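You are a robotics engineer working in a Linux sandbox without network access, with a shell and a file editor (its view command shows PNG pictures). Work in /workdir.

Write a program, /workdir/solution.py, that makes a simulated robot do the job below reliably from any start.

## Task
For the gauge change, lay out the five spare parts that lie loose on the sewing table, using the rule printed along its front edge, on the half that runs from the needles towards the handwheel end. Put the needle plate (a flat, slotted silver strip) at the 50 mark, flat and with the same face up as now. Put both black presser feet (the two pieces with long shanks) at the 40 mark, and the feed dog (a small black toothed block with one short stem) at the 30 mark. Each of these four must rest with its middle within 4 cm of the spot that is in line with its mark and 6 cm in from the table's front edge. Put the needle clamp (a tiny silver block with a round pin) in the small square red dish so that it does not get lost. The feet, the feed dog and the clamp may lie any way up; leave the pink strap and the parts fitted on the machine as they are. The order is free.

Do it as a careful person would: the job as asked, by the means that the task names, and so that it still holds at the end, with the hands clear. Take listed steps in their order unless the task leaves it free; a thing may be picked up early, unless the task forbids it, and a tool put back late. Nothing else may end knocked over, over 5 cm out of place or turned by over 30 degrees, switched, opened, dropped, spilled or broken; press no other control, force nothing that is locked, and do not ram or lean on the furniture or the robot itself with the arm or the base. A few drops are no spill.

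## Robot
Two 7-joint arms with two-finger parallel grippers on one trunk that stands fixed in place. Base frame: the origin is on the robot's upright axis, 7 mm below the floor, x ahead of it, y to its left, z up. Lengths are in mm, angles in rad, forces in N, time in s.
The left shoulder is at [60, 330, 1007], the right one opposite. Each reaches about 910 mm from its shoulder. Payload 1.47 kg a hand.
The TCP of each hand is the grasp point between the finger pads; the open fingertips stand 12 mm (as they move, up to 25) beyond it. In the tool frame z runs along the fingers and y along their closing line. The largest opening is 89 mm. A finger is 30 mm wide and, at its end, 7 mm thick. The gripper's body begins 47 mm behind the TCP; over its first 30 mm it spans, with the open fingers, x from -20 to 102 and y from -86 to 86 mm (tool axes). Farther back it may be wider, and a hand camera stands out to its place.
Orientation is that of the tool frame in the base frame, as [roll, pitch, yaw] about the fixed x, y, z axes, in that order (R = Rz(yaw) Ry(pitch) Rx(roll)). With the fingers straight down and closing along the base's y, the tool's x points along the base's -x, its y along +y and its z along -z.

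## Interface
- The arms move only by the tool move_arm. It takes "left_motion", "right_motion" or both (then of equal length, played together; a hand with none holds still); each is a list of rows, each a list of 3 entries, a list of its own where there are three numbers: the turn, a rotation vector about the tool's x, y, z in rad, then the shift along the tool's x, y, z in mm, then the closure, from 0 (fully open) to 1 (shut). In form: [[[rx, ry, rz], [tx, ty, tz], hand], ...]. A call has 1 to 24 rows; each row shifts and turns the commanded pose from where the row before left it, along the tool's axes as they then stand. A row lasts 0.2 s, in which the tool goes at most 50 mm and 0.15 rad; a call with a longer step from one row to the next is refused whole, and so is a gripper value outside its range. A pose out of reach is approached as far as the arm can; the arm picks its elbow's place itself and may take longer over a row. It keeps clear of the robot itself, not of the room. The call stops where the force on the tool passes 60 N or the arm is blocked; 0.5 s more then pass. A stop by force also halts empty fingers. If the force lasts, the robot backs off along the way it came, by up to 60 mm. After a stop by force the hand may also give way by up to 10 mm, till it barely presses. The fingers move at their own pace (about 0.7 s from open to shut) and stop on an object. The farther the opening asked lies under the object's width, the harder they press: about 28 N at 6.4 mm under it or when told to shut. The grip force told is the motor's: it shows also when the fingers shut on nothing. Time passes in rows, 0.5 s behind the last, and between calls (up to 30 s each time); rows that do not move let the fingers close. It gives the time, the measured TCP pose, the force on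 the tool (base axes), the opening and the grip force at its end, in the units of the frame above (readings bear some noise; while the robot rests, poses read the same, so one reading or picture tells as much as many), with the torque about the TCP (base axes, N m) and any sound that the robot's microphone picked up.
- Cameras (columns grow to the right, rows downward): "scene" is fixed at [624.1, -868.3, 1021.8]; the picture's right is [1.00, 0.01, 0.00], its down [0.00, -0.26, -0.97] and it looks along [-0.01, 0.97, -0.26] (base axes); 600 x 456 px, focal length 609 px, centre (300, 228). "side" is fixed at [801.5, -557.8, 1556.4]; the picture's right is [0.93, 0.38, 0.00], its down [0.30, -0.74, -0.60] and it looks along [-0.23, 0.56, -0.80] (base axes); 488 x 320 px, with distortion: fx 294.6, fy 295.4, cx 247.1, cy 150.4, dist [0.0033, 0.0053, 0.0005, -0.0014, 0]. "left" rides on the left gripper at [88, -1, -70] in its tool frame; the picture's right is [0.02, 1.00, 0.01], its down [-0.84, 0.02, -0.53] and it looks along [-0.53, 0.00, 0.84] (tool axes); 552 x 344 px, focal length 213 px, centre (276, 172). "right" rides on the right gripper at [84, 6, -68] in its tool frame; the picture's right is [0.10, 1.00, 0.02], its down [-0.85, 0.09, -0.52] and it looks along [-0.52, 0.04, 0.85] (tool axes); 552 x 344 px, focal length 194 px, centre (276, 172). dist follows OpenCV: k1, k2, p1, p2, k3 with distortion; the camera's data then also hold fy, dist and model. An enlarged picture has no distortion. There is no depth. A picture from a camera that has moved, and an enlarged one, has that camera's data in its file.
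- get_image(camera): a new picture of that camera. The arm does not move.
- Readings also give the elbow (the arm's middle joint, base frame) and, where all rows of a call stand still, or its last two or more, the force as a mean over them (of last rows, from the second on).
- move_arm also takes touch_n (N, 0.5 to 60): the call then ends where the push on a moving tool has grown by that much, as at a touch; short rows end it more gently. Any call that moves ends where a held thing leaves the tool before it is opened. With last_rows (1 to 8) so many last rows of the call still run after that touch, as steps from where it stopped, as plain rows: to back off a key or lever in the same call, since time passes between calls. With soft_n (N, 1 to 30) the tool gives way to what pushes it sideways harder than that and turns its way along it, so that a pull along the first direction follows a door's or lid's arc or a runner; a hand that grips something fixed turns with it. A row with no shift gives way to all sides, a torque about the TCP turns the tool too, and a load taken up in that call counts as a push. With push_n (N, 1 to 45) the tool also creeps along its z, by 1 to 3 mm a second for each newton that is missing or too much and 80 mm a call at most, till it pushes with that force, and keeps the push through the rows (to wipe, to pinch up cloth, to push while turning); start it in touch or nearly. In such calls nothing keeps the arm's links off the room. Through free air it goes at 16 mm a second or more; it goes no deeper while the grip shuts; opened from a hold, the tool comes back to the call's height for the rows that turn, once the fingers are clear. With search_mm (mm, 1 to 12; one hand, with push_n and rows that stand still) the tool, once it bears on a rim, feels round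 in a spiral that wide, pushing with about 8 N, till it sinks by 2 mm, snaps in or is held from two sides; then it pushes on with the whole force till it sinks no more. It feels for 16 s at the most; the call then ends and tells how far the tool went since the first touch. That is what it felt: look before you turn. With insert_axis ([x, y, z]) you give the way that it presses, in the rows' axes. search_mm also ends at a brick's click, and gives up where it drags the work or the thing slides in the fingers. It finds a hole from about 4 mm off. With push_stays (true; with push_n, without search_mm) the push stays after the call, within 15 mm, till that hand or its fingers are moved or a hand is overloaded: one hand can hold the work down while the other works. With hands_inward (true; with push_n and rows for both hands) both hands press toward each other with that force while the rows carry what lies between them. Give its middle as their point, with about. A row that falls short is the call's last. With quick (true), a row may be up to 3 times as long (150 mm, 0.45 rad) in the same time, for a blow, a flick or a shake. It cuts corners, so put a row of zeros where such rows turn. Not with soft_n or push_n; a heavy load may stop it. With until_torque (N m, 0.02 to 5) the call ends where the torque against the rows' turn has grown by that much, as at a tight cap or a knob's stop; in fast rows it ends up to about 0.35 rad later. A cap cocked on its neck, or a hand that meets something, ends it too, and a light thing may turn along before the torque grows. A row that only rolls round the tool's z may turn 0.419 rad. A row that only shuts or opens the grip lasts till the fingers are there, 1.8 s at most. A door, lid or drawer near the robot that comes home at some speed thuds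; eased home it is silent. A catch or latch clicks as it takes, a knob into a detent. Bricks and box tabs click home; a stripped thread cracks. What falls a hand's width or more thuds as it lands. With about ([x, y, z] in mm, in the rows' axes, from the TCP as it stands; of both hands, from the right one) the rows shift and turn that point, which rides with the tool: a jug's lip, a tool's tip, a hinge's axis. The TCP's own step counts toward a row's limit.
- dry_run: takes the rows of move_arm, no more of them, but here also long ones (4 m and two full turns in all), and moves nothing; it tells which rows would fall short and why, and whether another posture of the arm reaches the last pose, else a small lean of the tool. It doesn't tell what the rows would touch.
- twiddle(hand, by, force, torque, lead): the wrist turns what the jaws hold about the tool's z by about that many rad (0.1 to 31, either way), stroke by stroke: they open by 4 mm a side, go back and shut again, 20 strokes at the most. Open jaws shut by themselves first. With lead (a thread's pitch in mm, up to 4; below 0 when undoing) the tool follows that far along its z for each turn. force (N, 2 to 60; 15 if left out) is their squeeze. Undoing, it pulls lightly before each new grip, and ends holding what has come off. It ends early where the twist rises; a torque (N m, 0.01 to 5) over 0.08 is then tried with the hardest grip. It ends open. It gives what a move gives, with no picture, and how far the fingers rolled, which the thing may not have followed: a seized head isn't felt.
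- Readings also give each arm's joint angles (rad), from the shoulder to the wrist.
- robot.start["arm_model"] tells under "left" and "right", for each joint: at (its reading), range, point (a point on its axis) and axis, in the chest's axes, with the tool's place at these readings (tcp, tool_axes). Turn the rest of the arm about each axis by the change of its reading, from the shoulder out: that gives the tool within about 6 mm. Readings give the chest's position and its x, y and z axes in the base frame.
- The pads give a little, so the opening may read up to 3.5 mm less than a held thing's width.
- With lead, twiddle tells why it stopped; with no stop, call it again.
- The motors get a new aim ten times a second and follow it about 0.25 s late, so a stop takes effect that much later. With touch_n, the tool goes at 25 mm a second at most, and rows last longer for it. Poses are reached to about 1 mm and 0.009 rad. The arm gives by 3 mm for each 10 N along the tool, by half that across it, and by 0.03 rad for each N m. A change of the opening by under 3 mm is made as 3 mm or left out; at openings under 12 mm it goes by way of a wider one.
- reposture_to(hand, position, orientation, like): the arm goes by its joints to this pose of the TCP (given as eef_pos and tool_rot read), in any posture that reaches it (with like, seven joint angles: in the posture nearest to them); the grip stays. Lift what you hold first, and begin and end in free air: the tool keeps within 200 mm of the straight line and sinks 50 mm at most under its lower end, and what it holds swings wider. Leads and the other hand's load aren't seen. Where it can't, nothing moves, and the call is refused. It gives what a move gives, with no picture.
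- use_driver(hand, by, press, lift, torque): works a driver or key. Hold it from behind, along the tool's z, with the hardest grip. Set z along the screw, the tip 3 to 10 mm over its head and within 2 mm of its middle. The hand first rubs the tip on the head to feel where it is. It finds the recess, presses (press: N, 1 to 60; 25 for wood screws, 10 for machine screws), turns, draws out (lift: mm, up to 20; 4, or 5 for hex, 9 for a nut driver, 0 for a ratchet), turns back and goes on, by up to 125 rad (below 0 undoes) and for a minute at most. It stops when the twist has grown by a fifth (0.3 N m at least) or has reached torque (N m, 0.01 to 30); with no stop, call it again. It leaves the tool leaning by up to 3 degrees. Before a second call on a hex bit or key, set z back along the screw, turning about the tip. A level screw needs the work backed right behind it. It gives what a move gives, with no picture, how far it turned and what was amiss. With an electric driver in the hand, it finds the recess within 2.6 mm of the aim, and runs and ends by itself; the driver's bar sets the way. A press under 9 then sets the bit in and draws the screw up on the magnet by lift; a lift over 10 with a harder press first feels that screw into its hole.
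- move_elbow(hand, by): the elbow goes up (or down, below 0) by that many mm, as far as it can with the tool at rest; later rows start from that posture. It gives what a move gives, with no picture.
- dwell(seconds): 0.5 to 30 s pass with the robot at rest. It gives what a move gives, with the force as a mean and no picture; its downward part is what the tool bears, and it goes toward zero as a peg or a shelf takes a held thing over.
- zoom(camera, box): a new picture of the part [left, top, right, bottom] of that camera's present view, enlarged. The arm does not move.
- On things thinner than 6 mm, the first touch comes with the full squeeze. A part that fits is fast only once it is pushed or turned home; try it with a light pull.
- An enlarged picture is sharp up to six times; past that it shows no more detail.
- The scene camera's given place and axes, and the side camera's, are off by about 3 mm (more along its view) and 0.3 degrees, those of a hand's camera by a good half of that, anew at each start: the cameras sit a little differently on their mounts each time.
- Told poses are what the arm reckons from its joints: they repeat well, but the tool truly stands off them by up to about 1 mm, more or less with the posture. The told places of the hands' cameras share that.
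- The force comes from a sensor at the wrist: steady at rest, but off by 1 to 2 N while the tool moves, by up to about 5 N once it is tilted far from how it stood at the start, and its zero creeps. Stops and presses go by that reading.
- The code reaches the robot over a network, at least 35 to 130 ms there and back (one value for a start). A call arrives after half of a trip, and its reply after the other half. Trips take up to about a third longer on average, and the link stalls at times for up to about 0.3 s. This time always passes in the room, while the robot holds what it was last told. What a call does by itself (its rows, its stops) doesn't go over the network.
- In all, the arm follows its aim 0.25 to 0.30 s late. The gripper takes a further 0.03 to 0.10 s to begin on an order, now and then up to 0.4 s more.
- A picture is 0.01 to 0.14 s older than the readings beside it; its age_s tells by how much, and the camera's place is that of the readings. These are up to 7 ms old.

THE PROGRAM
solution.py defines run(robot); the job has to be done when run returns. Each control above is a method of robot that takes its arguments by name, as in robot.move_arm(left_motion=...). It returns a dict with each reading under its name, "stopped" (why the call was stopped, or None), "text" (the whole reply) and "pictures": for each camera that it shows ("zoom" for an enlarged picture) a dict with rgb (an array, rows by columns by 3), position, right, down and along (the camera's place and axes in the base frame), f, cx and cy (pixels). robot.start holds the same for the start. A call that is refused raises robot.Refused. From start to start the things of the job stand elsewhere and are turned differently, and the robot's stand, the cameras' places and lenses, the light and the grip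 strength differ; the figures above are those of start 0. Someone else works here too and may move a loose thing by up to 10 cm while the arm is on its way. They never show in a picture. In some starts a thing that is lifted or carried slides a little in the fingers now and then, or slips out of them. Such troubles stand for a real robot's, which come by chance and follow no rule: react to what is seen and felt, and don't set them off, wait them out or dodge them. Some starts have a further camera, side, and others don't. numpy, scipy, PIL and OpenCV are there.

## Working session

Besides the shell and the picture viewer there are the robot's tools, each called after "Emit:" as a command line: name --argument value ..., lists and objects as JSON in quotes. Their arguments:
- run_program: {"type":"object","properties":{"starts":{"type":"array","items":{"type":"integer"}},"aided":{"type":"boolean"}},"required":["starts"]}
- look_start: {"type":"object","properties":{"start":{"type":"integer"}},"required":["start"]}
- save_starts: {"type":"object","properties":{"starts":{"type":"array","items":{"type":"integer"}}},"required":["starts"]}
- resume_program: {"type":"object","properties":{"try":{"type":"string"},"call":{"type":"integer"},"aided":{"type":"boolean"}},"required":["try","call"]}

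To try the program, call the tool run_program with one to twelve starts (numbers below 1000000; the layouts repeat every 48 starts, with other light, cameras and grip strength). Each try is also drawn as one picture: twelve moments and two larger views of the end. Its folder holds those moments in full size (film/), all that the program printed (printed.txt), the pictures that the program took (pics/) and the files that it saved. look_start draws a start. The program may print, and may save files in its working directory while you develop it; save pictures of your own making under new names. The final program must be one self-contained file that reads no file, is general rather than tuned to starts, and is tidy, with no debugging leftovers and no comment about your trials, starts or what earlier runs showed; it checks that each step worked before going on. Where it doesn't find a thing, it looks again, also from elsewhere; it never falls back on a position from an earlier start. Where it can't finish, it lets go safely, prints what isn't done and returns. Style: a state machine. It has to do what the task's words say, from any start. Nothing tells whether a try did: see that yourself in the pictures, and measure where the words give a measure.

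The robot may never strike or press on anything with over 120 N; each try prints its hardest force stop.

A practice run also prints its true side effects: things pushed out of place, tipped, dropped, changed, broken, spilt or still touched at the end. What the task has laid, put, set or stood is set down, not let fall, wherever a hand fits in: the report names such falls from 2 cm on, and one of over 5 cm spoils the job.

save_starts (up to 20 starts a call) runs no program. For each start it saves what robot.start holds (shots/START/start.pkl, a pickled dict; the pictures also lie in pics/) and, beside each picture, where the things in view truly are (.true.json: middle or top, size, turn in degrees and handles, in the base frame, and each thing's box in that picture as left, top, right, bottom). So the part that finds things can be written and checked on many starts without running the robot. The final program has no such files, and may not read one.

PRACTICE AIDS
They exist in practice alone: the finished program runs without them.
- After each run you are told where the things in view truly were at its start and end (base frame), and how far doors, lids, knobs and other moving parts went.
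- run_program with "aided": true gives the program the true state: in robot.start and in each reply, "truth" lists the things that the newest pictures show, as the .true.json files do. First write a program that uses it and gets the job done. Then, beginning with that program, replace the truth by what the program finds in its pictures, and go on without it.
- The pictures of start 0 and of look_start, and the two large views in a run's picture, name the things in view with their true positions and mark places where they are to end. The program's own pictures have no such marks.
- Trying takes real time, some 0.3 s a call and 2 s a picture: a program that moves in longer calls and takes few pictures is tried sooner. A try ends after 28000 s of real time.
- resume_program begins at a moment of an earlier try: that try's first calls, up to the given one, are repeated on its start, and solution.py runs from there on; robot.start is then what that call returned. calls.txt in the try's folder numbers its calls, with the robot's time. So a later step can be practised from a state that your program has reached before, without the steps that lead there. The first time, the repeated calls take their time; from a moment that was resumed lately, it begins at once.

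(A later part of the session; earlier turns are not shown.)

```bash
cd /workdir && wc -l src/*.py && cat src/50_job.py
```

```text
  103 src/10_base.py
  218 src/20_motion.py
  333 src/30_vision.py
  172 src/40_plan.py
  447 src/50_job.py
 1273 total


ORDER = (PLATE, OUTER, INNER, DOG, CLAMP)
MAX_TRIES, MAX_STOPS = 9, 3
TOLERANCE = 32.0
WIDE, CLOSE = (145, 92), (80, 58)
SIDESTEP, FARTHEST_MOVE = 45.0, 130.0


class GiveUp(Exception):
    """The job can't go on."""


class Job:
    """The state machine. Each state is a method that returns the next state."""

    def __init__(self, robot):
        self.robot = robot
        self.hands = [Hand(robot, name) for name in HANDS]
        self.hand = None
        self.table = None
        self.levels = {}
        self.things = {}
        self.last_seen = {}
        self.strap = {}
        self.faces = []
        self.tries = dict.fromkeys(ORDER, 0)
        self.failed = {name: [] for name in ORDER}
        self.missed_at = np.full(2, np.inf)
        self.part = self.plan = None
        self.stops = 0
        self.verified = False

    def run(self):
        state = self.find_table
        try:
            while state:
                log('STATE', state.__name__, self.part)
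                state = state()
        except (GiveUp, self.robot.Refused) as trouble:
            print(f"Stopped: {trouble}")
            log('STOPPED', trouble)
            if self.hand:
                with contextlib.suppress(GiveUp, self.robot.Refused):
                    self.let_go()
                    self.withdraw()
        left = [name for name in ORDER if not self.in_place(name)]
        if self.faces[:1] != self.faces[-1:]:
            left.append("the needle plate has turned over")
        print("Not done: " + ", ".join(left) if left else "All five parts are laid out.")

    # States

    def find_table(self):
        pictures = [self.robot.start["pictures"][name] for name in ("scene", *HANDS)]
        for turn in (0.6, 0.6, 0.6, None):
            self.table = rough_table(pictures)
            if self.table:
                for hand in self.hands:
                    self.park(hand)
                return self.read_rule
            if turn is None:
                raise GiveUp("the sewing table isn't in sight")
            for hand in self.hands:
                pose = shifted(hand.pose, (-30, 0, 30))
                hand.move([pose._replace(yaw=pose.yaw + (turn if hand.name == "left" else -turn))])
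            pictures = [self.robot.get_image(camera=name)["pictures"][name] for name in ("scene", *HANDS)]

    def read_rule(self):
        """Fits the table frame, and each hand camera's true place, to the rule's tags seen from two sides."""
        sightings = []
        for twists in ((-0.9, 0.9), (0.5, -0.5)):
            for hand in self.hands:
                spots = [np.multiply((mark, TAG_V), self.table.scale) for mark in (150, 250, 350, 450, 550)]
                spots.sort(key=lambda spot: np.linalg.norm(self.table.to_base([*spot, 0]) - hand.shoulder))
                for spot, twist in zip(spots, twists):
                    pose, _ = view_pose(self.table, hand, spot, 200, twist)
                    if pose:
                        self.use(hand)
                        self.travel(hand, pose)
                        view = self.view(spot, (170, 35))
                        for mark, uv in find_tags(view).items():
                            told = view.picture["position"] - hand.axes @ hand.eye_error
                            ray = self.table.to_base([*uv, VIEW_HEIGHT]) - view.picture["position"]
                            sightings.append((mark, self.hands.index(hand), hand.axes, told, ray))
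            if len(sightings) >= 7 and len({sighting[0] for sighting in sightings}) >= 3:
                table, errors, misfit = fit_rule(self.table, sightings)
                log('rule', [(s[0], s[1]) for s in sightings], errors, misfit, table.origin, np.degrees(table.yaw), '%.4f' % table.scale)
                if misfit < 1.5:
                    self.table = table
                    for hand, error in zip(self.hands, errors):
                        hand.eye_error = error
                    return self.survey
        raise GiveUp("the rule can't be read")

    def survey(self):
        for u in (400, 150):
            self.look((u * self.table.scale, 2), WIDE)
        return self.choose

    def choose(self):
        for name in ORDER:
            if not self.in_place(name) and self.tries[name] < MAX_TRIES:
                self.part = name
                self.tries[name] += 1
                return self.inspect
        return self.withdraw if self.verified else self.verify

    def inspect(self):
        if self.part == CLAMP and not self.locate(DISH) or not self.locate(self.part):
            self.tries[self.part] += 2
            if self.part != INNER or not self.locate(OUTER):
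                return self.choose
            # An inner foot that is nowhere to be seen lies in the outer one; moving that again parts them.
            self.part = OUTER
            return self.make_plan
        return self.choose if self.in_place(self.part) else self.make_plan

    def make_plan(self):
        thing = self.things[self.part]
        self.plan = self.best_plan(grips(self.table, self.hands, self.part, thing, self.floor_at(thing.middle),
                                         self.obstacles(), self.failed[self.part]))
        if self.plan:
            return self.approach
        self.tries[self.part] += 2
        return self.choose

    def approach(self):
        grip, thing = self.plan.grip, self.things[self.part]
        self.use(grip.hand)
        self.hand.opening = grip.opening
        if not self.travel(self.hand, shifted(grip.pose, HOVER * UP)):
            self.failed[self.part].append((grip.pose.yaw, 4.0))
            return self.choose
        # The slanting look can miss a part; a later look from above that finds it unmoved overrules it.
        confirmed = np.linalg.norm(thing.middle - self.missed_at) < 3
        if confirmed or still_there(self.view(thing.middle, (45, 45)), self.part, thing):
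            return self.grasp
        self.missed_at = thing.middle
        return self.choose

    def grasp(self):
        grip, hand = self.plan.grip, self.hand
        self.verified = False
        reach = max(tip_depth(grip.width) - tip_depth(grip.opening), 0)
        height = self.lower(shifted(grip.pose, -reach * UP))
        log('touch', height, self.level())
        allowance = {PLATE: 1.8, CLAMP: 3.2}.get(self.part, 5.0) if hand in self.levels else 6.0
        if height < self.level() + allowance + 0.5 * len(self.failed[self.part]):
            rise = reach + (1.0 if self.part in (OUTER, INNER) else 0.2)
            if rise > 0.8:
                hand.move([shifted(hand.pose, rise * UP)])
            if hand.squeeze(grip.width, firm=self.part != PLATE):
                if grip.floor == 0:
                    self.levels.setdefault(hand, height)
                return self.carry
        self.failed[self.part] += [(grip.pose.yaw, 1.5), (grip.pose.yaw + np.pi, 1.5)]
        hand.set_opening(grip.opening)
        self.rise()
        return self.choose

    def carry(self):
        hand, route = self.hand, self.plan.route
        level = self.level() * UP
        lifted = shifted(hand.pose, 7 * UP)
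        if hand.move([lifted, shifted(route[0], level)], step=3) and hand.holds:
            if hand.move([shifted(pose, level) for pose in route[1:]], step=20) and hand.holds:
                return self.aim_at_dish if self.plan.floor else self.set_down
        return self.recover

    def aim_at_dish(self):
        """The dish may have been moved since it was seen; follows it with the clamp in hand."""
        dish = self.things[DISH]
        seen = find_dish(self.view(dish.middle, (170, 170)), dish)
        log('aim', seen and seen.middle - dish.middle)
        if seen and np.linalg.norm(seen.middle - dish.middle) < 12:
            return self.set_down
        self.tries[CLAMP] += 1
        del self.things[DISH]
        if seen and self.tries[CLAMP] < MAX_TRIES:
            self.things[DISH], self.last_seen[DISH] = seen, seen.middle
        self.things[CLAMP] = self.plan.landed
        self.plan = self.best_plan([self.plan.grip._replace(pose=self.plan.place, floor=self.plan.floor)])
        return self.carry if self.plan else self.recover

    def set_down(self):
        hand = self.hand
        self.lower(self.plan.place)
        log('setdown', hand.tcp[2] - self.plan.place.tcp[2])
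        hand.set_opening(max(hand.gap, self.plan.grip.width if self.part in OUTLINES else 0) + RELEASE)
        self.rise()
        self.last_seen[self.part] = self.plan.landed.middle
        source = self.things.pop(self.part).middle
        if self.part == OUTER and INNER not in self.things:
            self.last_seen[INNER] = source
            self.look(source, CLOSE)
        self.locate(self.part)
        return self.choose

    def recover(self):
        """After a slip or a stop on the way: frees the hand and looks for the part again."""
        print(f"The {self.part} didn't arrive ({'stopped' if self.hand.holds else 'slipped'}); taking it up again.")
        self.last_seen[self.part] = on_table(self.table, self.hand.pose, np.array([0, 0, 25.0]))[:2]
        del self.things[self.part]
        self.let_go()
        return self.choose

    def verify(self):
        if DISH in self.last_seen:
            self.look(self.last_seen[DISH], (85, 85))
        self.look((400 * self.table.scale, 5), (150, 65))
        self.verified = True
        return self.choose

    def withdraw(self):
        self.use(None)

    # Looking

    def view(self, centre, half):
        corners = self.table.to_base(np.column_stack([centre + rectangle(-1, 1, -1, 1) * half, np.zeros(4)]))
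        picture = self.hand.photograph(corners)
        record(self, picture, centre, half)
        return TopView(self.table, picture, centre, half)

    def look(self, spot, half, height=210, twist=0.0):
        """Looks down on a patch of the table and brings what is known of it up to date.

        It takes two pictures, since from one place a shiny face can look just like the table.
        """
        choices = []
        for hand in self.hands:
            poses, shorts = zip(*(view_pose(self.table, hand, np.add(spot, (side, 0)), height, twist)
                                  for side in (-SIDESTEP, SIDESTEP)))
            across = abs(self.table.to_base([*spot, 0])[1] - hand.shoulder[1])
            choices.append((max(shorts) + 0.15 * across + 30 * (hand is not self.hand), poses, hand))
        short, poses, hand = min(choices, key=lambda choice: choice[0])
        if short == np.inf:
            return {}
        self.use(hand)
        hand.opening = MAX_GAP
        views = []
        for pose in sorted(poses, key=lambda pose: np.linalg.norm(pose.tcp - hand.tcp)):
            self.travel(hand, pose)
            views.append(self.view(spot, half))
        hand.raise_elbow()
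        found, strap = find_things(views, self.things, self.last_seen)
        log('found', {n[:8]: np.round(t.middle).tolist() for n, t in found.items()})
        self.things = {name: thing for name, thing in self.things.items() if not gone(views, found, name, thing)}
        found = {name: thing for name, thing in found.items()
                 if np.linalg.norm(thing.middle - self.things.get(name, thing).middle) < FARTHEST_MOVE}
        self.things.update(found)
        self.last_seen.update({name: thing.middle for name, thing in found.items()})
        if PLATE in found and np.linalg.norm(found[PLATE].middle - spot) < 15:
            self.faces.append(face_of(views, found[PLATE]))
        bands = strap[:, 1] // 20
        for band in np.unique(bands):
            points = strap[bands == band]
            if len(points) > max(200, 0.5 * len(self.strap.get(band, ()))):
                self.strap[band] = points
        return found

    def locate(self, name):
        """Gets a close view of a thing, searching the table if it isn't where it was last seen."""
        scale, twist = self.table.scale, 0.35 * (self.tries[self.part] % 3 - 1)
        if name == DISH:
            stations = [((u * scale, v * scale), (210, 150), 300) for u, v in ((-260, 70), (-260, 200), (-480, 90))]
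        else:
            spots = [(150, 8), (400, 8), (-60, 8)] + [(-290, 8), (-230, 150)] * (name == CLAMP)
            stations = [((u * scale, v * scale), (160, 100), 220) for u, v in spots]
        if name in self.last_seen:
            stations.sort(key=lambda station: np.linalg.norm(station[0] - self.last_seen[name]))
            stations = [None, (self.last_seen[name], (160, 110), 220)] + stations
        for station in stations:
            if station and name not in self.look(*station, twist):
                continue
            for _ in range(2):
                spot = self.last_seen[name]
                if name not in self.look(spot, (85, 85) if name == DISH or spot[0] < -80 else CLOSE, 200, twist):
                    break
                if np.linalg.norm(self.last_seen[name] - spot) < 15:
                    return True
            if self.in_place(name):
                return True
            self.things.pop(name, None)
        return False

    # What is known

    def spot_of(self, name):
        return np.array([MARKS[name] * self.table.scale, 0.0])

    def in_place(self, name):
        thing = self.things.get(name)
        if not thing or name == DISH:
            return False
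        if name == CLAMP:
            return DISH in self.things and distances(obstacle(self.things[DISH].points, 0), thing.middle)[0] < -5
        # Till the inner foot has come, the outer one must leave it the near side of their mark.
        if name == OUTER and not self.in_place(INNER) and thing.middle[0] < self.spot_of(name)[0] + 6:
            return False
        length = np.ptp(thing.points @ heading(thing.angle)) if name in (OUTER, INNER) else 0
        ends = thing.middle + np.outer((-1, 1), heading(thing.angle)) * max(length / 2 - 17, 0)
        return np.linalg.norm(ends - self.spot_of(name), axis=1).max() < TOLERANCE

    def level(self):
        """How far above the frame's zero the working hand, or else the other one, has felt the table."""
        return self.levels.get(self.hand, max(self.levels.values(), default=0.0))

    def bed(self):
        return obstacle(rectangle(*(BED.T * self.table.scale).ravel()), BED_HEIGHT)

    def floor_at(self, uv):
        on_strap = any(distances(obstacle(points, 0), uv)[0] < 0.5 for points in self.strap.values())
        return BED_HEIGHT * (distances(self.bed(), uv)[0] < 0) + STRAP_HEIGHT * on_strap

    def obstacles(self):
        blocks = [self.bed()] + [obstacle(points, STRAP_HEIGHT + 2) for points in self.strap.values()]
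        for name, thing in self.things.items():
            if name == DISH:
                wall = rectangle(thing.score - 3, thing.score, -thing.score, thing.score)
                blocks += [obstacle(thing.middle + turned(wall, thing.angle + i * np.pi / 2), DISH_RIM + 3)
                           for i in range(4)]
            elif name != self.part:
                blocks.append(obstacle(thing.points, HEIGHTS[name] * self.table.scale))
        return blocks

    def destination(self):
        """Spots where the part may end, the best first, and the height of the surface there."""
        offsets = np.array(list(itertools.product(range(-26, 27, 4), (-12, -6, 0, 6))) + [(0, 0)], float)
        if self.part == CLAMP:
            offsets = sorted(offsets, key=np.linalg.norm) if DISH in self.things else []
            return [self.things[DISH].middle + offset * (0.5, 1) for offset in offsets], DISH_FLOOR
        wish = np.zeros(2)
        if self.part in (OUTER, INNER):
            # The feet share a mark: the first goes to its far side, the second to the side that is free.
            other = INNER if self.part == OUTER else OUTER
            side = (self.spot_of(other) - self.things[other].middle)[0] if self.in_place(other) else 1
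            wish = np.array([np.copysign(19 if self.part == OUTER else 23, side), -4.0 * (self.part == OUTER)])
        offsets = sorted(offsets, key=lambda offset: np.linalg.norm(offset - wish))
        return [self.spot_of(self.part) + offset for offset in offsets], 0.0

    def handover_spots(self):
        """Spots between the two arms where a part can be set down to be gripped anew."""
        spots = [np.array([u, 0.0]) * self.table.scale for u in range(80, 300, 20)]
        spots = [spot for spot in spots if np.linalg.norm(spot - self.things[self.part].middle) > 30]
        return sorted(spots, key=lambda spot: abs(self.table.to_base([*spot, 0])[1]))

    def best_plan(self, options):
        """The cheapest of the grips with a way to the part's place, or to a spot where it is gripped anew."""
        thing, obstacles = self.things[self.part], self.obstacles()
        # The inner foot may lie in the outer one's fork; drawing the outer foot back along its shank frees it.
        draw = np.zeros(3)
        if self.part == OUTER and INNER not in self.things:
            draw = np.append(24 * heading(thing.angle), 4) @ self.table.axes
            obstacles.append(obstacle(thing.points, HEIGHTS[INNER] * self.table.scale))
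        spots, floor = self.destination()
        least, best = np.inf, None
        for detour, goal in ((0, (spots, floor, 3)), (4, (spots, floor, -2)), (8, (self.handover_spots(), 0.0, 6))):
            for grip in options[:40]:
                if grip.cost + detour >= least:
                    break
                plan = plan_move(self.table, grip, thing, draw, goal, obstacles)
                if plan:
                    least, best = grip.cost + detour, plan
        log(*(('plan', best.grip.hand.name, 'cost', best.grip.cost, least, 'turn', np.degrees(best.grip.angle - thing.angle), 'yaw', np.degrees(best.grip.pose.yaw), np.degrees(best.place.yaw), 'lean', np.degrees(best.grip.pose.lean), np.degrees(best.place.lean), 'w', best.grip.width, best.grip.opening, 'to', best.landed.middle, 'lift', max(p.tcp[2] for p in best.route) - best.grip.pose.tcp[2]) if best else ('NOPLAN', len(options))))
        return best

    # Moving

    def travel(self, hand, pose):
        """Moves through free air; True if the hand arrived."""
        if not hand.move(safe_route(self.table, hand.pose, pose, max(hand.gap, hand.opening))):
            self.stops += 1
            hand.move([shifted(hand.pose, 30 * (UP - self.table.axes[1]))], step=10)
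            if self.stops > MAX_STOPS:
                raise GiveUp(f"the {hand.name} arm keeps being stopped on its way")
            return False
        for _ in range(2):
            now = hand.pose
            if np.linalg.norm(now.tcp - pose.tcp) < 3 and abs(now.yaw - pose.yaw) + abs(now.lean - pose.lean).sum() < 0.04:
                return True
            log('SHORT', now.tcp - pose.tcp, np.degrees(now.yaw - pose.yaw), np.degrees(now.lean - pose.lean))
            hand.move([pose])
        return False

    def park(self, hand):
        side = np.sign(hand.shoulder[1])
        place = self.table.from_base([430, 480 * side, 0])
        place[1:] = min(place[1], -200), 230
        tcp = self.table.to_base(place)
        self.travel(hand, Pose(tcp, np.zeros(2), hand.bearing(tcp) + np.pi))
        hand.unwind()

    def use(self, hand):
        """Makes a hand the working one; the other waits off the table."""
        if self.hand not in (None, hand):
            self.park(self.hand)
        self.hand = hand

    def lower(self, pose):
        """Sinks through the pose till the hand touches; gives the height above the pose at which it did."""
        hand, level = self.hand, self.level()
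        height = np.inf
        for _ in range(3):
            before = hand.tcp[2] - pose.tcp[2]
            heights = [h for h in level + np.arange(6, -8, -1.2) if h < before]
            hand.move([shifted(pose, h * UP) for h in heights], step=5, touch_n=2.5)
            height = hand.tcp[2] - pose.tcp[2]
            if height < level + 1.5 or before - height < 1:
                break
        return height

    def rise(self):
        self.hand.move([shifted(self.hand.pose, HOVER * UP)], step=12)

    def let_go(self):
        """Sets down what the hand still holds where it is, and lifts the hand clear."""
        hand = self.hand
        if hand.holds:
            above = on_table(self.table, hand.pose, low_points(hand.gap))[:, 2].min()
            self.lower(shifted(hand.pose, -above * UP))
        hand.set_opening(hand.gap + RELEASE)
        self.rise()


def fit_rule(table, sightings):
    """The table frame and the cameras' mounting errors that best explain the tags, and the misfit in mm."""
    guess = np.array([*table.origin, table.yaw, table.scale, *np.zeros(6)])
    doubt = np.array([15, 15, 10, 0.02, 0.04, *np.full(6, 2.0)])

    def misses(x):
        frame, errors = Table(x[:3], x[3], x[4]), x[5:].reshape(2, 3)
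        result = []
        for mark, hand, axes, told, ray in sightings:
            eye = told + axes @ errors[hand]
            place = frame.from_base(eye + ray * (x[2] - eye[2]) / ray[2])
            result.append(place[:2] - np.multiply((mark, TAG_V), x[4]))
        return np.ravel(result)

    x = optimize.least_squares(lambda x: np.append(misses(x) / 0.4, (x - guess) / doubt), guess,
                               x_scale=doubt, loss="soft_l1", f_scale=2).x
    return Table(x[:3], x[3], x[4]), x[5:].reshape(2, 3), np.percentile(np.abs(misses(x)), 80)


def run(robot):
    Job(robot).run()
```

```bash
cd /workdir && cat src/40_plan.py && cat src/10_base.py
```

```text
MARKS = {PLATE: 500, OUTER: 400, INNER: 400, DOG: 300}
HOVER, RELEASE = 42.0, 7.0
CAMERA_POINTS = np.array([(x, y, -52.0) for x in (70, 110) for y in (-24, 0, 24)])
Obstacle = namedtuple("Obstacle", "sides height")
Grip = namedtuple("Grip", "cost hand pose angle width opening floor")
Plan = namedtuple("Plan", "grip route place floor landed")


def obstacle(points, height):
    return Obstacle(spatial.ConvexHull(points, qhull_options="QJ").equations, height)


def distances(block, points):
    """Level distance of points from an obstacle's outline, negative inside it."""
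    return (np.atleast_2d(points)[:, :2] @ block.sides[:, :2].T + block.sides[:, 2]).max(1)


def room(obstacles, points):
    """The least distance of the points from the obstacles that stand higher than they do."""
    return min(distances(block, points[points[:, 2] < block.height - 0.1]).min(initial=99) for block in obstacles)


def low_points(gap):
    """Points on the fingers' ends and under the camera, in the tool frame."""
    half, tip = gap / 2, tip_depth(gap)
    finger = [(x, half + y, tip - max(abs(x) - 11, 0)) for x in (-15, -11, -5, 0, 5, 11, 15) for y in (0, 7)]
    finger += [(x, half + 12, tip - 7) for x in (-7, 7)] + [(x, half + 14, tip - 20) for x in (-15, 0, 15)]
    return np.vstack([finger, np.multiply(finger, (1, -1, 1)), CAMERA_POINTS])


def on_table(table, pose, points):
    return table.from_base(pose.tcp + points @ attitude(pose.lean, pose.yaw).T)


def camera_height(table, pose):
    return on_table(table, pose, CAMERA_POINTS)[:, 2].min()


def view_pose(table, hand, spot, height, twist=0.0):
    """A pose with the camera as nearly above the spot as can be, and how far it falls short."""
    target = table.to_base([*spot, 0])
    outward = heading(hand.bearing(target))
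    yaw = table.yaw + np.pi + twist
    for short in range(0, 260, 20):
        for back, tilt in itertools.product((table.axes[1], np.append(outward, 0)), (20, 28, 36, 44)):
            eye, lean = target + height * UP - short * back, np.radians(tilt) * outward
            axes = attitude(lean, yaw)
            pose = hand.reachable(eye - axes @ hand.eye, lean, yaw)
            sight = (target - eye) @ axes
            in_view = sight @ hand.mount["down"] > -0.42 * sight @ hand.mount["along"]
            if pose and in_view and clearance(table, pose, MAX_GAP) > 15:
                return pose, short
    return None, np.inf


def safe_route(table, start, end, gap):
    """Waypoints to the end pose that draw back from the machine as far as is needed."""
    least = min(15, clearance(table, start, gap) - 1, clearance(table, end, gap) - 1)
    for back in (0, 30, 60, 100, 150):
        away = -back * table.axes[1]
        route = [start, shifted(start, away), shifted(end, away), end] if back else [start, end]
        poses = [pose for a, b in zip(route, route[1:]) for pose in between(a, b, 15)]
        if min(clearance(table, pose, gap) for pose in poses) >= least:
            break
    return route[1:]


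def pinches(name, thing):
    """Ways to pinch a thing: cost, direction of the closing line, point between the pads, width."""
    if name == PLATE:
        turns = {90: 0.0, 0: 2.0}
    elif name == CLAMP:
        turns = {90: 0.0, 65: 1.5, -65: 1.5, **{turn: abs(turn) / 10 for turn in range(-20, 21, 5)}}
    elif name == DOG:
        # Crosswise the block is a wedge; it holds better by its stem or from end to end.
        turns = {0: 3.0, 90: 10.0}
        along, across = turned(thing.points, -thing.angle).T
        stem = across[along > along.max() - 12]
        point = turned([along.max() - 1, (stem.min() + stem.max()) / 2], thing.angle)
        for turn in (-12, 0, 12):
            yield abs(turn) / 8, thing.angle + np.radians(90 + turn), point, np.ptp(stem) + abs(turn) / 2
    else:
        turns = {0: 8.0, **{90 + turn: abs(turn) / 6 for turn in range(-24, 25, 6)}}
    for turn, cost in turns.items():
        angle = thing.angle + np.radians(turn)
        across, along = turned(thing.points, -angle).T
        if name in OUTLINES:
            faces = along[across < across.min() + 0.7], along[across > across.max() - 0.7]
            anchor = (max(face.min() for face in faces) + min(face.max() for face in faces)) / 2
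        else:
            anchor = along.mean()
        for offset in (0, -20, 20) if np.ptp(along) > 40 else (0,):
            held = across[abs(along - anchor - offset) < 25]
            point = turned([(held.min() + held.max()) / 2, anchor + offset], angle)
            yield cost + abs(offset) / 4, angle, point, np.ptp(held)


def grips(table, hands, name, thing, floor, obstacles, failed):
    """All grips that an arm can take without touching anything else, the best first."""
    found = []
    # Fingers that lean just slightly act as wedges on the plate's thin edge and ride up on it.
    tilts = np.radians([tilt for tilt in range(-44, 45, 4) if name != PLATE or abs(tilt) != 4])
    for cost, angle, point, width in pinches(name, thing):
        for flip, tilt in itertools.product((0, np.pi), tilts):
            yaw, side = angle + table.yaw + flip, 1 if tilt >= 0 else -1
            lean = tilt * heading(yaw)
            # A leaning finger meets the table with one rounded corner, which must stay close to a thin part.
            lead = min(11, 0.3 * HEIGHTS[name] / (np.tan(abs(tilt)) + 1e-6))
            corner = table.to_base([*point, floor + 4]) - side * lead * np.append(heading(yaw), 0)
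            tcp = corner - attitude(lean, yaw) @ (11 * side, 0, tip_depth(min(width, MAX_GAP)) - 4)
            for hand in hands:
                pose = hand.reachable(tcp, lean, yaw)
                if not pose or not hand.reachable(tcp + HOVER * UP, lean, yaw) or width > MAX_GAP - 4:
                    continue
                margins = [margin for margin in (2, 3, 4, 6) if width + 2 * margin <= MAX_GAP]
                play, margin = max((min(m, room(obstacles, on_table(table, pose, low_points(width + 2 * m)))), m)
                                   for m in margins)
                opening = width + 2 * margin
                clear = min(clearance(table, shifted(pose, h * UP), opening) for h in (0, HOVER))
                if clear > 4 and camera_height(table, pose) > 10:
                    tight = 0.6 * max(4 - play, 0) + 2 * max(1.5 - play, 0) + 0.15 * max(14 - clear, 0)
                    tried = sum(weight * max(np.cos(yaw - other), 0) ** 20 for other, weight in failed)
                    total = cost + tight + tried + abs(tilt) * (8 if name == PLATE else 4)
                    found.append(Grip(total, hand, pose, angle, width, opening, floor))
    return sorted(found, key=lambda grip: grip.cost)


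def carry_route(table, grip, start, place, load, obstacles, least_lift):
    """Poses that carry the load low over the table and over what is in the way; None if there are none."""
    body = np.vstack([load, low_points(grip.width)])
    inward = [on_table(table, pose, load)[:, 1].mean() for pose in (start, place)]
    for lane in (np.inf, 20, -5):
        lanes = [shifted(pose, min(lane - v, 0) * table.axes[1]) for pose, v in zip((start, place), inward)]
        corners = [start, place] if lane == np.inf else [start, *lanes, place]
        poses = [start] + [pose for a, b in zip(corners, corners[1:]) for pose in between(a, b, 15)]
        lifts = []
        for pose in poses:
            points = on_table(table, pose, body)
            lifts.append(max(least_lift, *(block.height + 4 - points[distances(block, points) < 2, 2].min(initial=99)
                                           for block in obstacles)))
        poses = [shifted(pose, lift * UP) for pose, lift in zip(poses, ndimage.maximum_filter1d(lifts, 5))]
        if all(grip.hand.reachable(*pose, slack=True) and clearance(table, pose, grip.opening) > 4 for pose in poses):
            return [shifted(start, 8 * UP)] + poses
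    return None


def plan_move(table, grip, thing, draw, goal, obstacles):
    """Carries a grip on to the first of the spots where the hand can set the thing down; or None."""
    load = table.to_base(np.column_stack([thing.points, np.full(len(thing.points), grip.floor)]))
    axes = attitude(grip.pose.lean, grip.pose.yaw)
    load = (load[spatial.ConvexHull(thing.points).vertices] - grip.pose.tcp) @ axes
    middle = (table.to_base([*thing.middle, grip.floor]) - grip.pose.tcp) @ axes
    body = np.vstack([load, low_points(min(grip.width + RELEASE, MAX_GAP))])
    turns = np.radians(sorted(range(-150, 151, 10), key=abs))
    spots, floor, least_room = goal
    for extra, spot, turn in itertools.product((0.0, 0.1, 0.2, 0.3) if floor else (0.0,), spots, turns):
        target, yaw = table.to_base([*spot, floor]), grip.pose.yaw + turn
        lean = turned(grip.pose.lean, turn) + extra * heading(grip.hand.bearing(target))
        place = grip.hand.reachable(target - attitude(lean, yaw) @ middle, lean, yaw)
        if not place or abs(place.yaw - yaw) > 1 or not grip.hand.reachable(place.tcp + HOVER * UP, lean, yaw):
            continue
        if room(obstacles, on_table(table, place, body)) < least_room or camera_height(table, place) < 10:
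            continue
        if min(clearance(table, shifted(place, h * UP), grip.opening) for h in (0, HOVER)) < 8:
            continue
        route = carry_route(table, grip, shifted(grip.pose, draw), place, load, obstacles, 15.0 if floor else 8.0)
        if route:
            landed = Thing(np.array(spot), thing.angle + turn, spot + turned(thing.points - thing.middle, turn), 0.0)
            return Plan(grip, route, place, floor, landed)
    return None
import itertools

import cv2
import numpy as np
from scipy import ndimage, spatial
from scipy.spatial.transform import Rotation

UP = np.array([0.0, 0.0, 1.0])
HANDS = ("left", "right")
EDGE_V = -58.0


class Table:
    """Table frame in mm: u along the rule from its zero, v inward from the line of the spots, h up."""

    def __init__(self, origin, yaw, scale):
        self.origin, self.yaw, self.scale = np.array(origin, float), yaw, scale
        c, s = np.cos(yaw), np.sin(yaw)
        self.axes = np.array([[s, -c, 0.0], [c, s, 0.0], UP])

    def to_base(self, uvh):
        return self.origin + np.asarray(uvh, float) @ self.axes

    def from_base(self, xyz):
        return (np.asarray(xyz, float) - self.origin) @ self.axes.T


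def project(picture, points):
    """Pixel columns and rows of base-frame points; points behind the camera land far outside."""
    rays = np.asarray(points, float) - picture["position"]
    depth = np.maximum(rays @ picture["along"], 1e-3)
    return np.stack([picture["cx"] + picture["f"] * (rays @ picture["right"]) / depth,
                     picture["cy"] + picture["f"] * (rays @ picture["down"]) / depth], -1)


def sample(picture, image, points):
    """The image's values at a grid of base-frame points, and which of them are in view."""
    pixels = np.clip(project(picture, points) - 0.5, -1e4, 1e4).astype(np.float32)
    rows, columns = image.shape[:2]
    inside = ((pixels >= 0) & (pixels <= [columns - 1, rows - 1])).all(-1)
    return cv2.remap(image, pixels, None, cv2.INTER_LINEAR, borderMode=cv2.BORDER_REPLICATE), inside


def white_of(rgb):
    """The colour of the bright grey surfaces among the pixels."""
    level = rgb.min(-1)
    low, high = np.percentile(level, [70, 95], method="nearest")
    return np.maximum(np.median(rgb[(level >= low) & (level <= high)], axis=0), 1.0).astype(np.float32)


def warm_masks(colour):
    """Masks of the pink and of the red pixels of a balanced picture."""
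    r, g, b = np.moveaxis(cv2.GaussianBlur(colour, (0, 0), 0.8), -1, 0)
    warm = (r - g > 0.38 * r) & (r > 0.2)
    bluish = b - g > 0.17 * (r - g)
    return warm & bluish, warm & ~bluish


def level_grid(xs, ys, z):
    x, y = np.meshgrid(xs, ys)
    return np.stack([x, y, np.full_like(x, z)], -1)


def rough_table(pictures):
    """A first table frame from the pink strap, which runs under the needles, and the front edge."""
    colours = [p["rgb"] / white_of(p["rgb"]) for p in pictures]
    pinks = [warm_masks(c)[0].astype(np.float32) for c in colours]

    def shared_pink(z):
        grid = level_grid(np.arange(150.0, 1200, 6), np.arange(-900.0, 900, 6), z)
        views = [sample(p, m, grid) for p, m in zip(pictures, pinks)]
        votes = np.sort([mask * inside for mask, inside in views], axis=0)
        return grid, votes[:-1].sum(0)

    z = max(np.arange(600.0, 920, 4), key=lambda height: shared_pink(height)[1].sum())
    grid, votes = shared_pink(z)
    strap = grid[votes > 0.5]
    if len(strap) < 40:
        return None

    grid = level_grid(np.arange(100.0, 1200, 3), np.arange(-900.0, 900, 3), z)
    near = np.linalg.norm(grid - np.median(strap, axis=0), axis=-1) < 600
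    points, slopes = [], []
    for picture, colour in zip(pictures, colours):
        grey, inside = sample(picture, colour.min(-1), grid)
        dy, dx = np.gradient(cv2.GaussianBlur(grey, (0, 0), 1.0))
        steep = inside & near & (np.hypot(dx, dy) > 0.03)
        points.append(grid[steep][:, :2])
        slopes.append(np.stack([dx[steep], dy[steep]], -1))
    points, slopes = np.concatenate(points), np.concatenate(slopes)
    best = (0.0, 0.0, 0.0)
    for yaw in np.radians(np.arange(-70, 70, 0.4)):
        inward = np.array([np.cos(yaw), np.sin(yaw)])
        rise, bins = np.histogram(points @ inward, np.arange(200, 1100, 2.0), weights=slopes @ inward)
        rise = ndimage.gaussian_filter1d(rise, 1.5)
        best = max(best, (rise.max(), yaw, bins[rise.argmax()] + 1.0))
    strength, yaw, distance = best
    table = Table([0, 0, z], yaw, 1.0)
    strap = table.from_base(strap)
    strap = strap[(strap[:, 1] > distance + 10) & (strap[:, 1] < distance + 200)]
    if strength < 5 or len(strap) < 25:
        return None
    return Table(table.to_base([np.median(strap[:, 0]) + 22, distance - EDGE_V, -5]), yaw, (z - 5) / 760)
```

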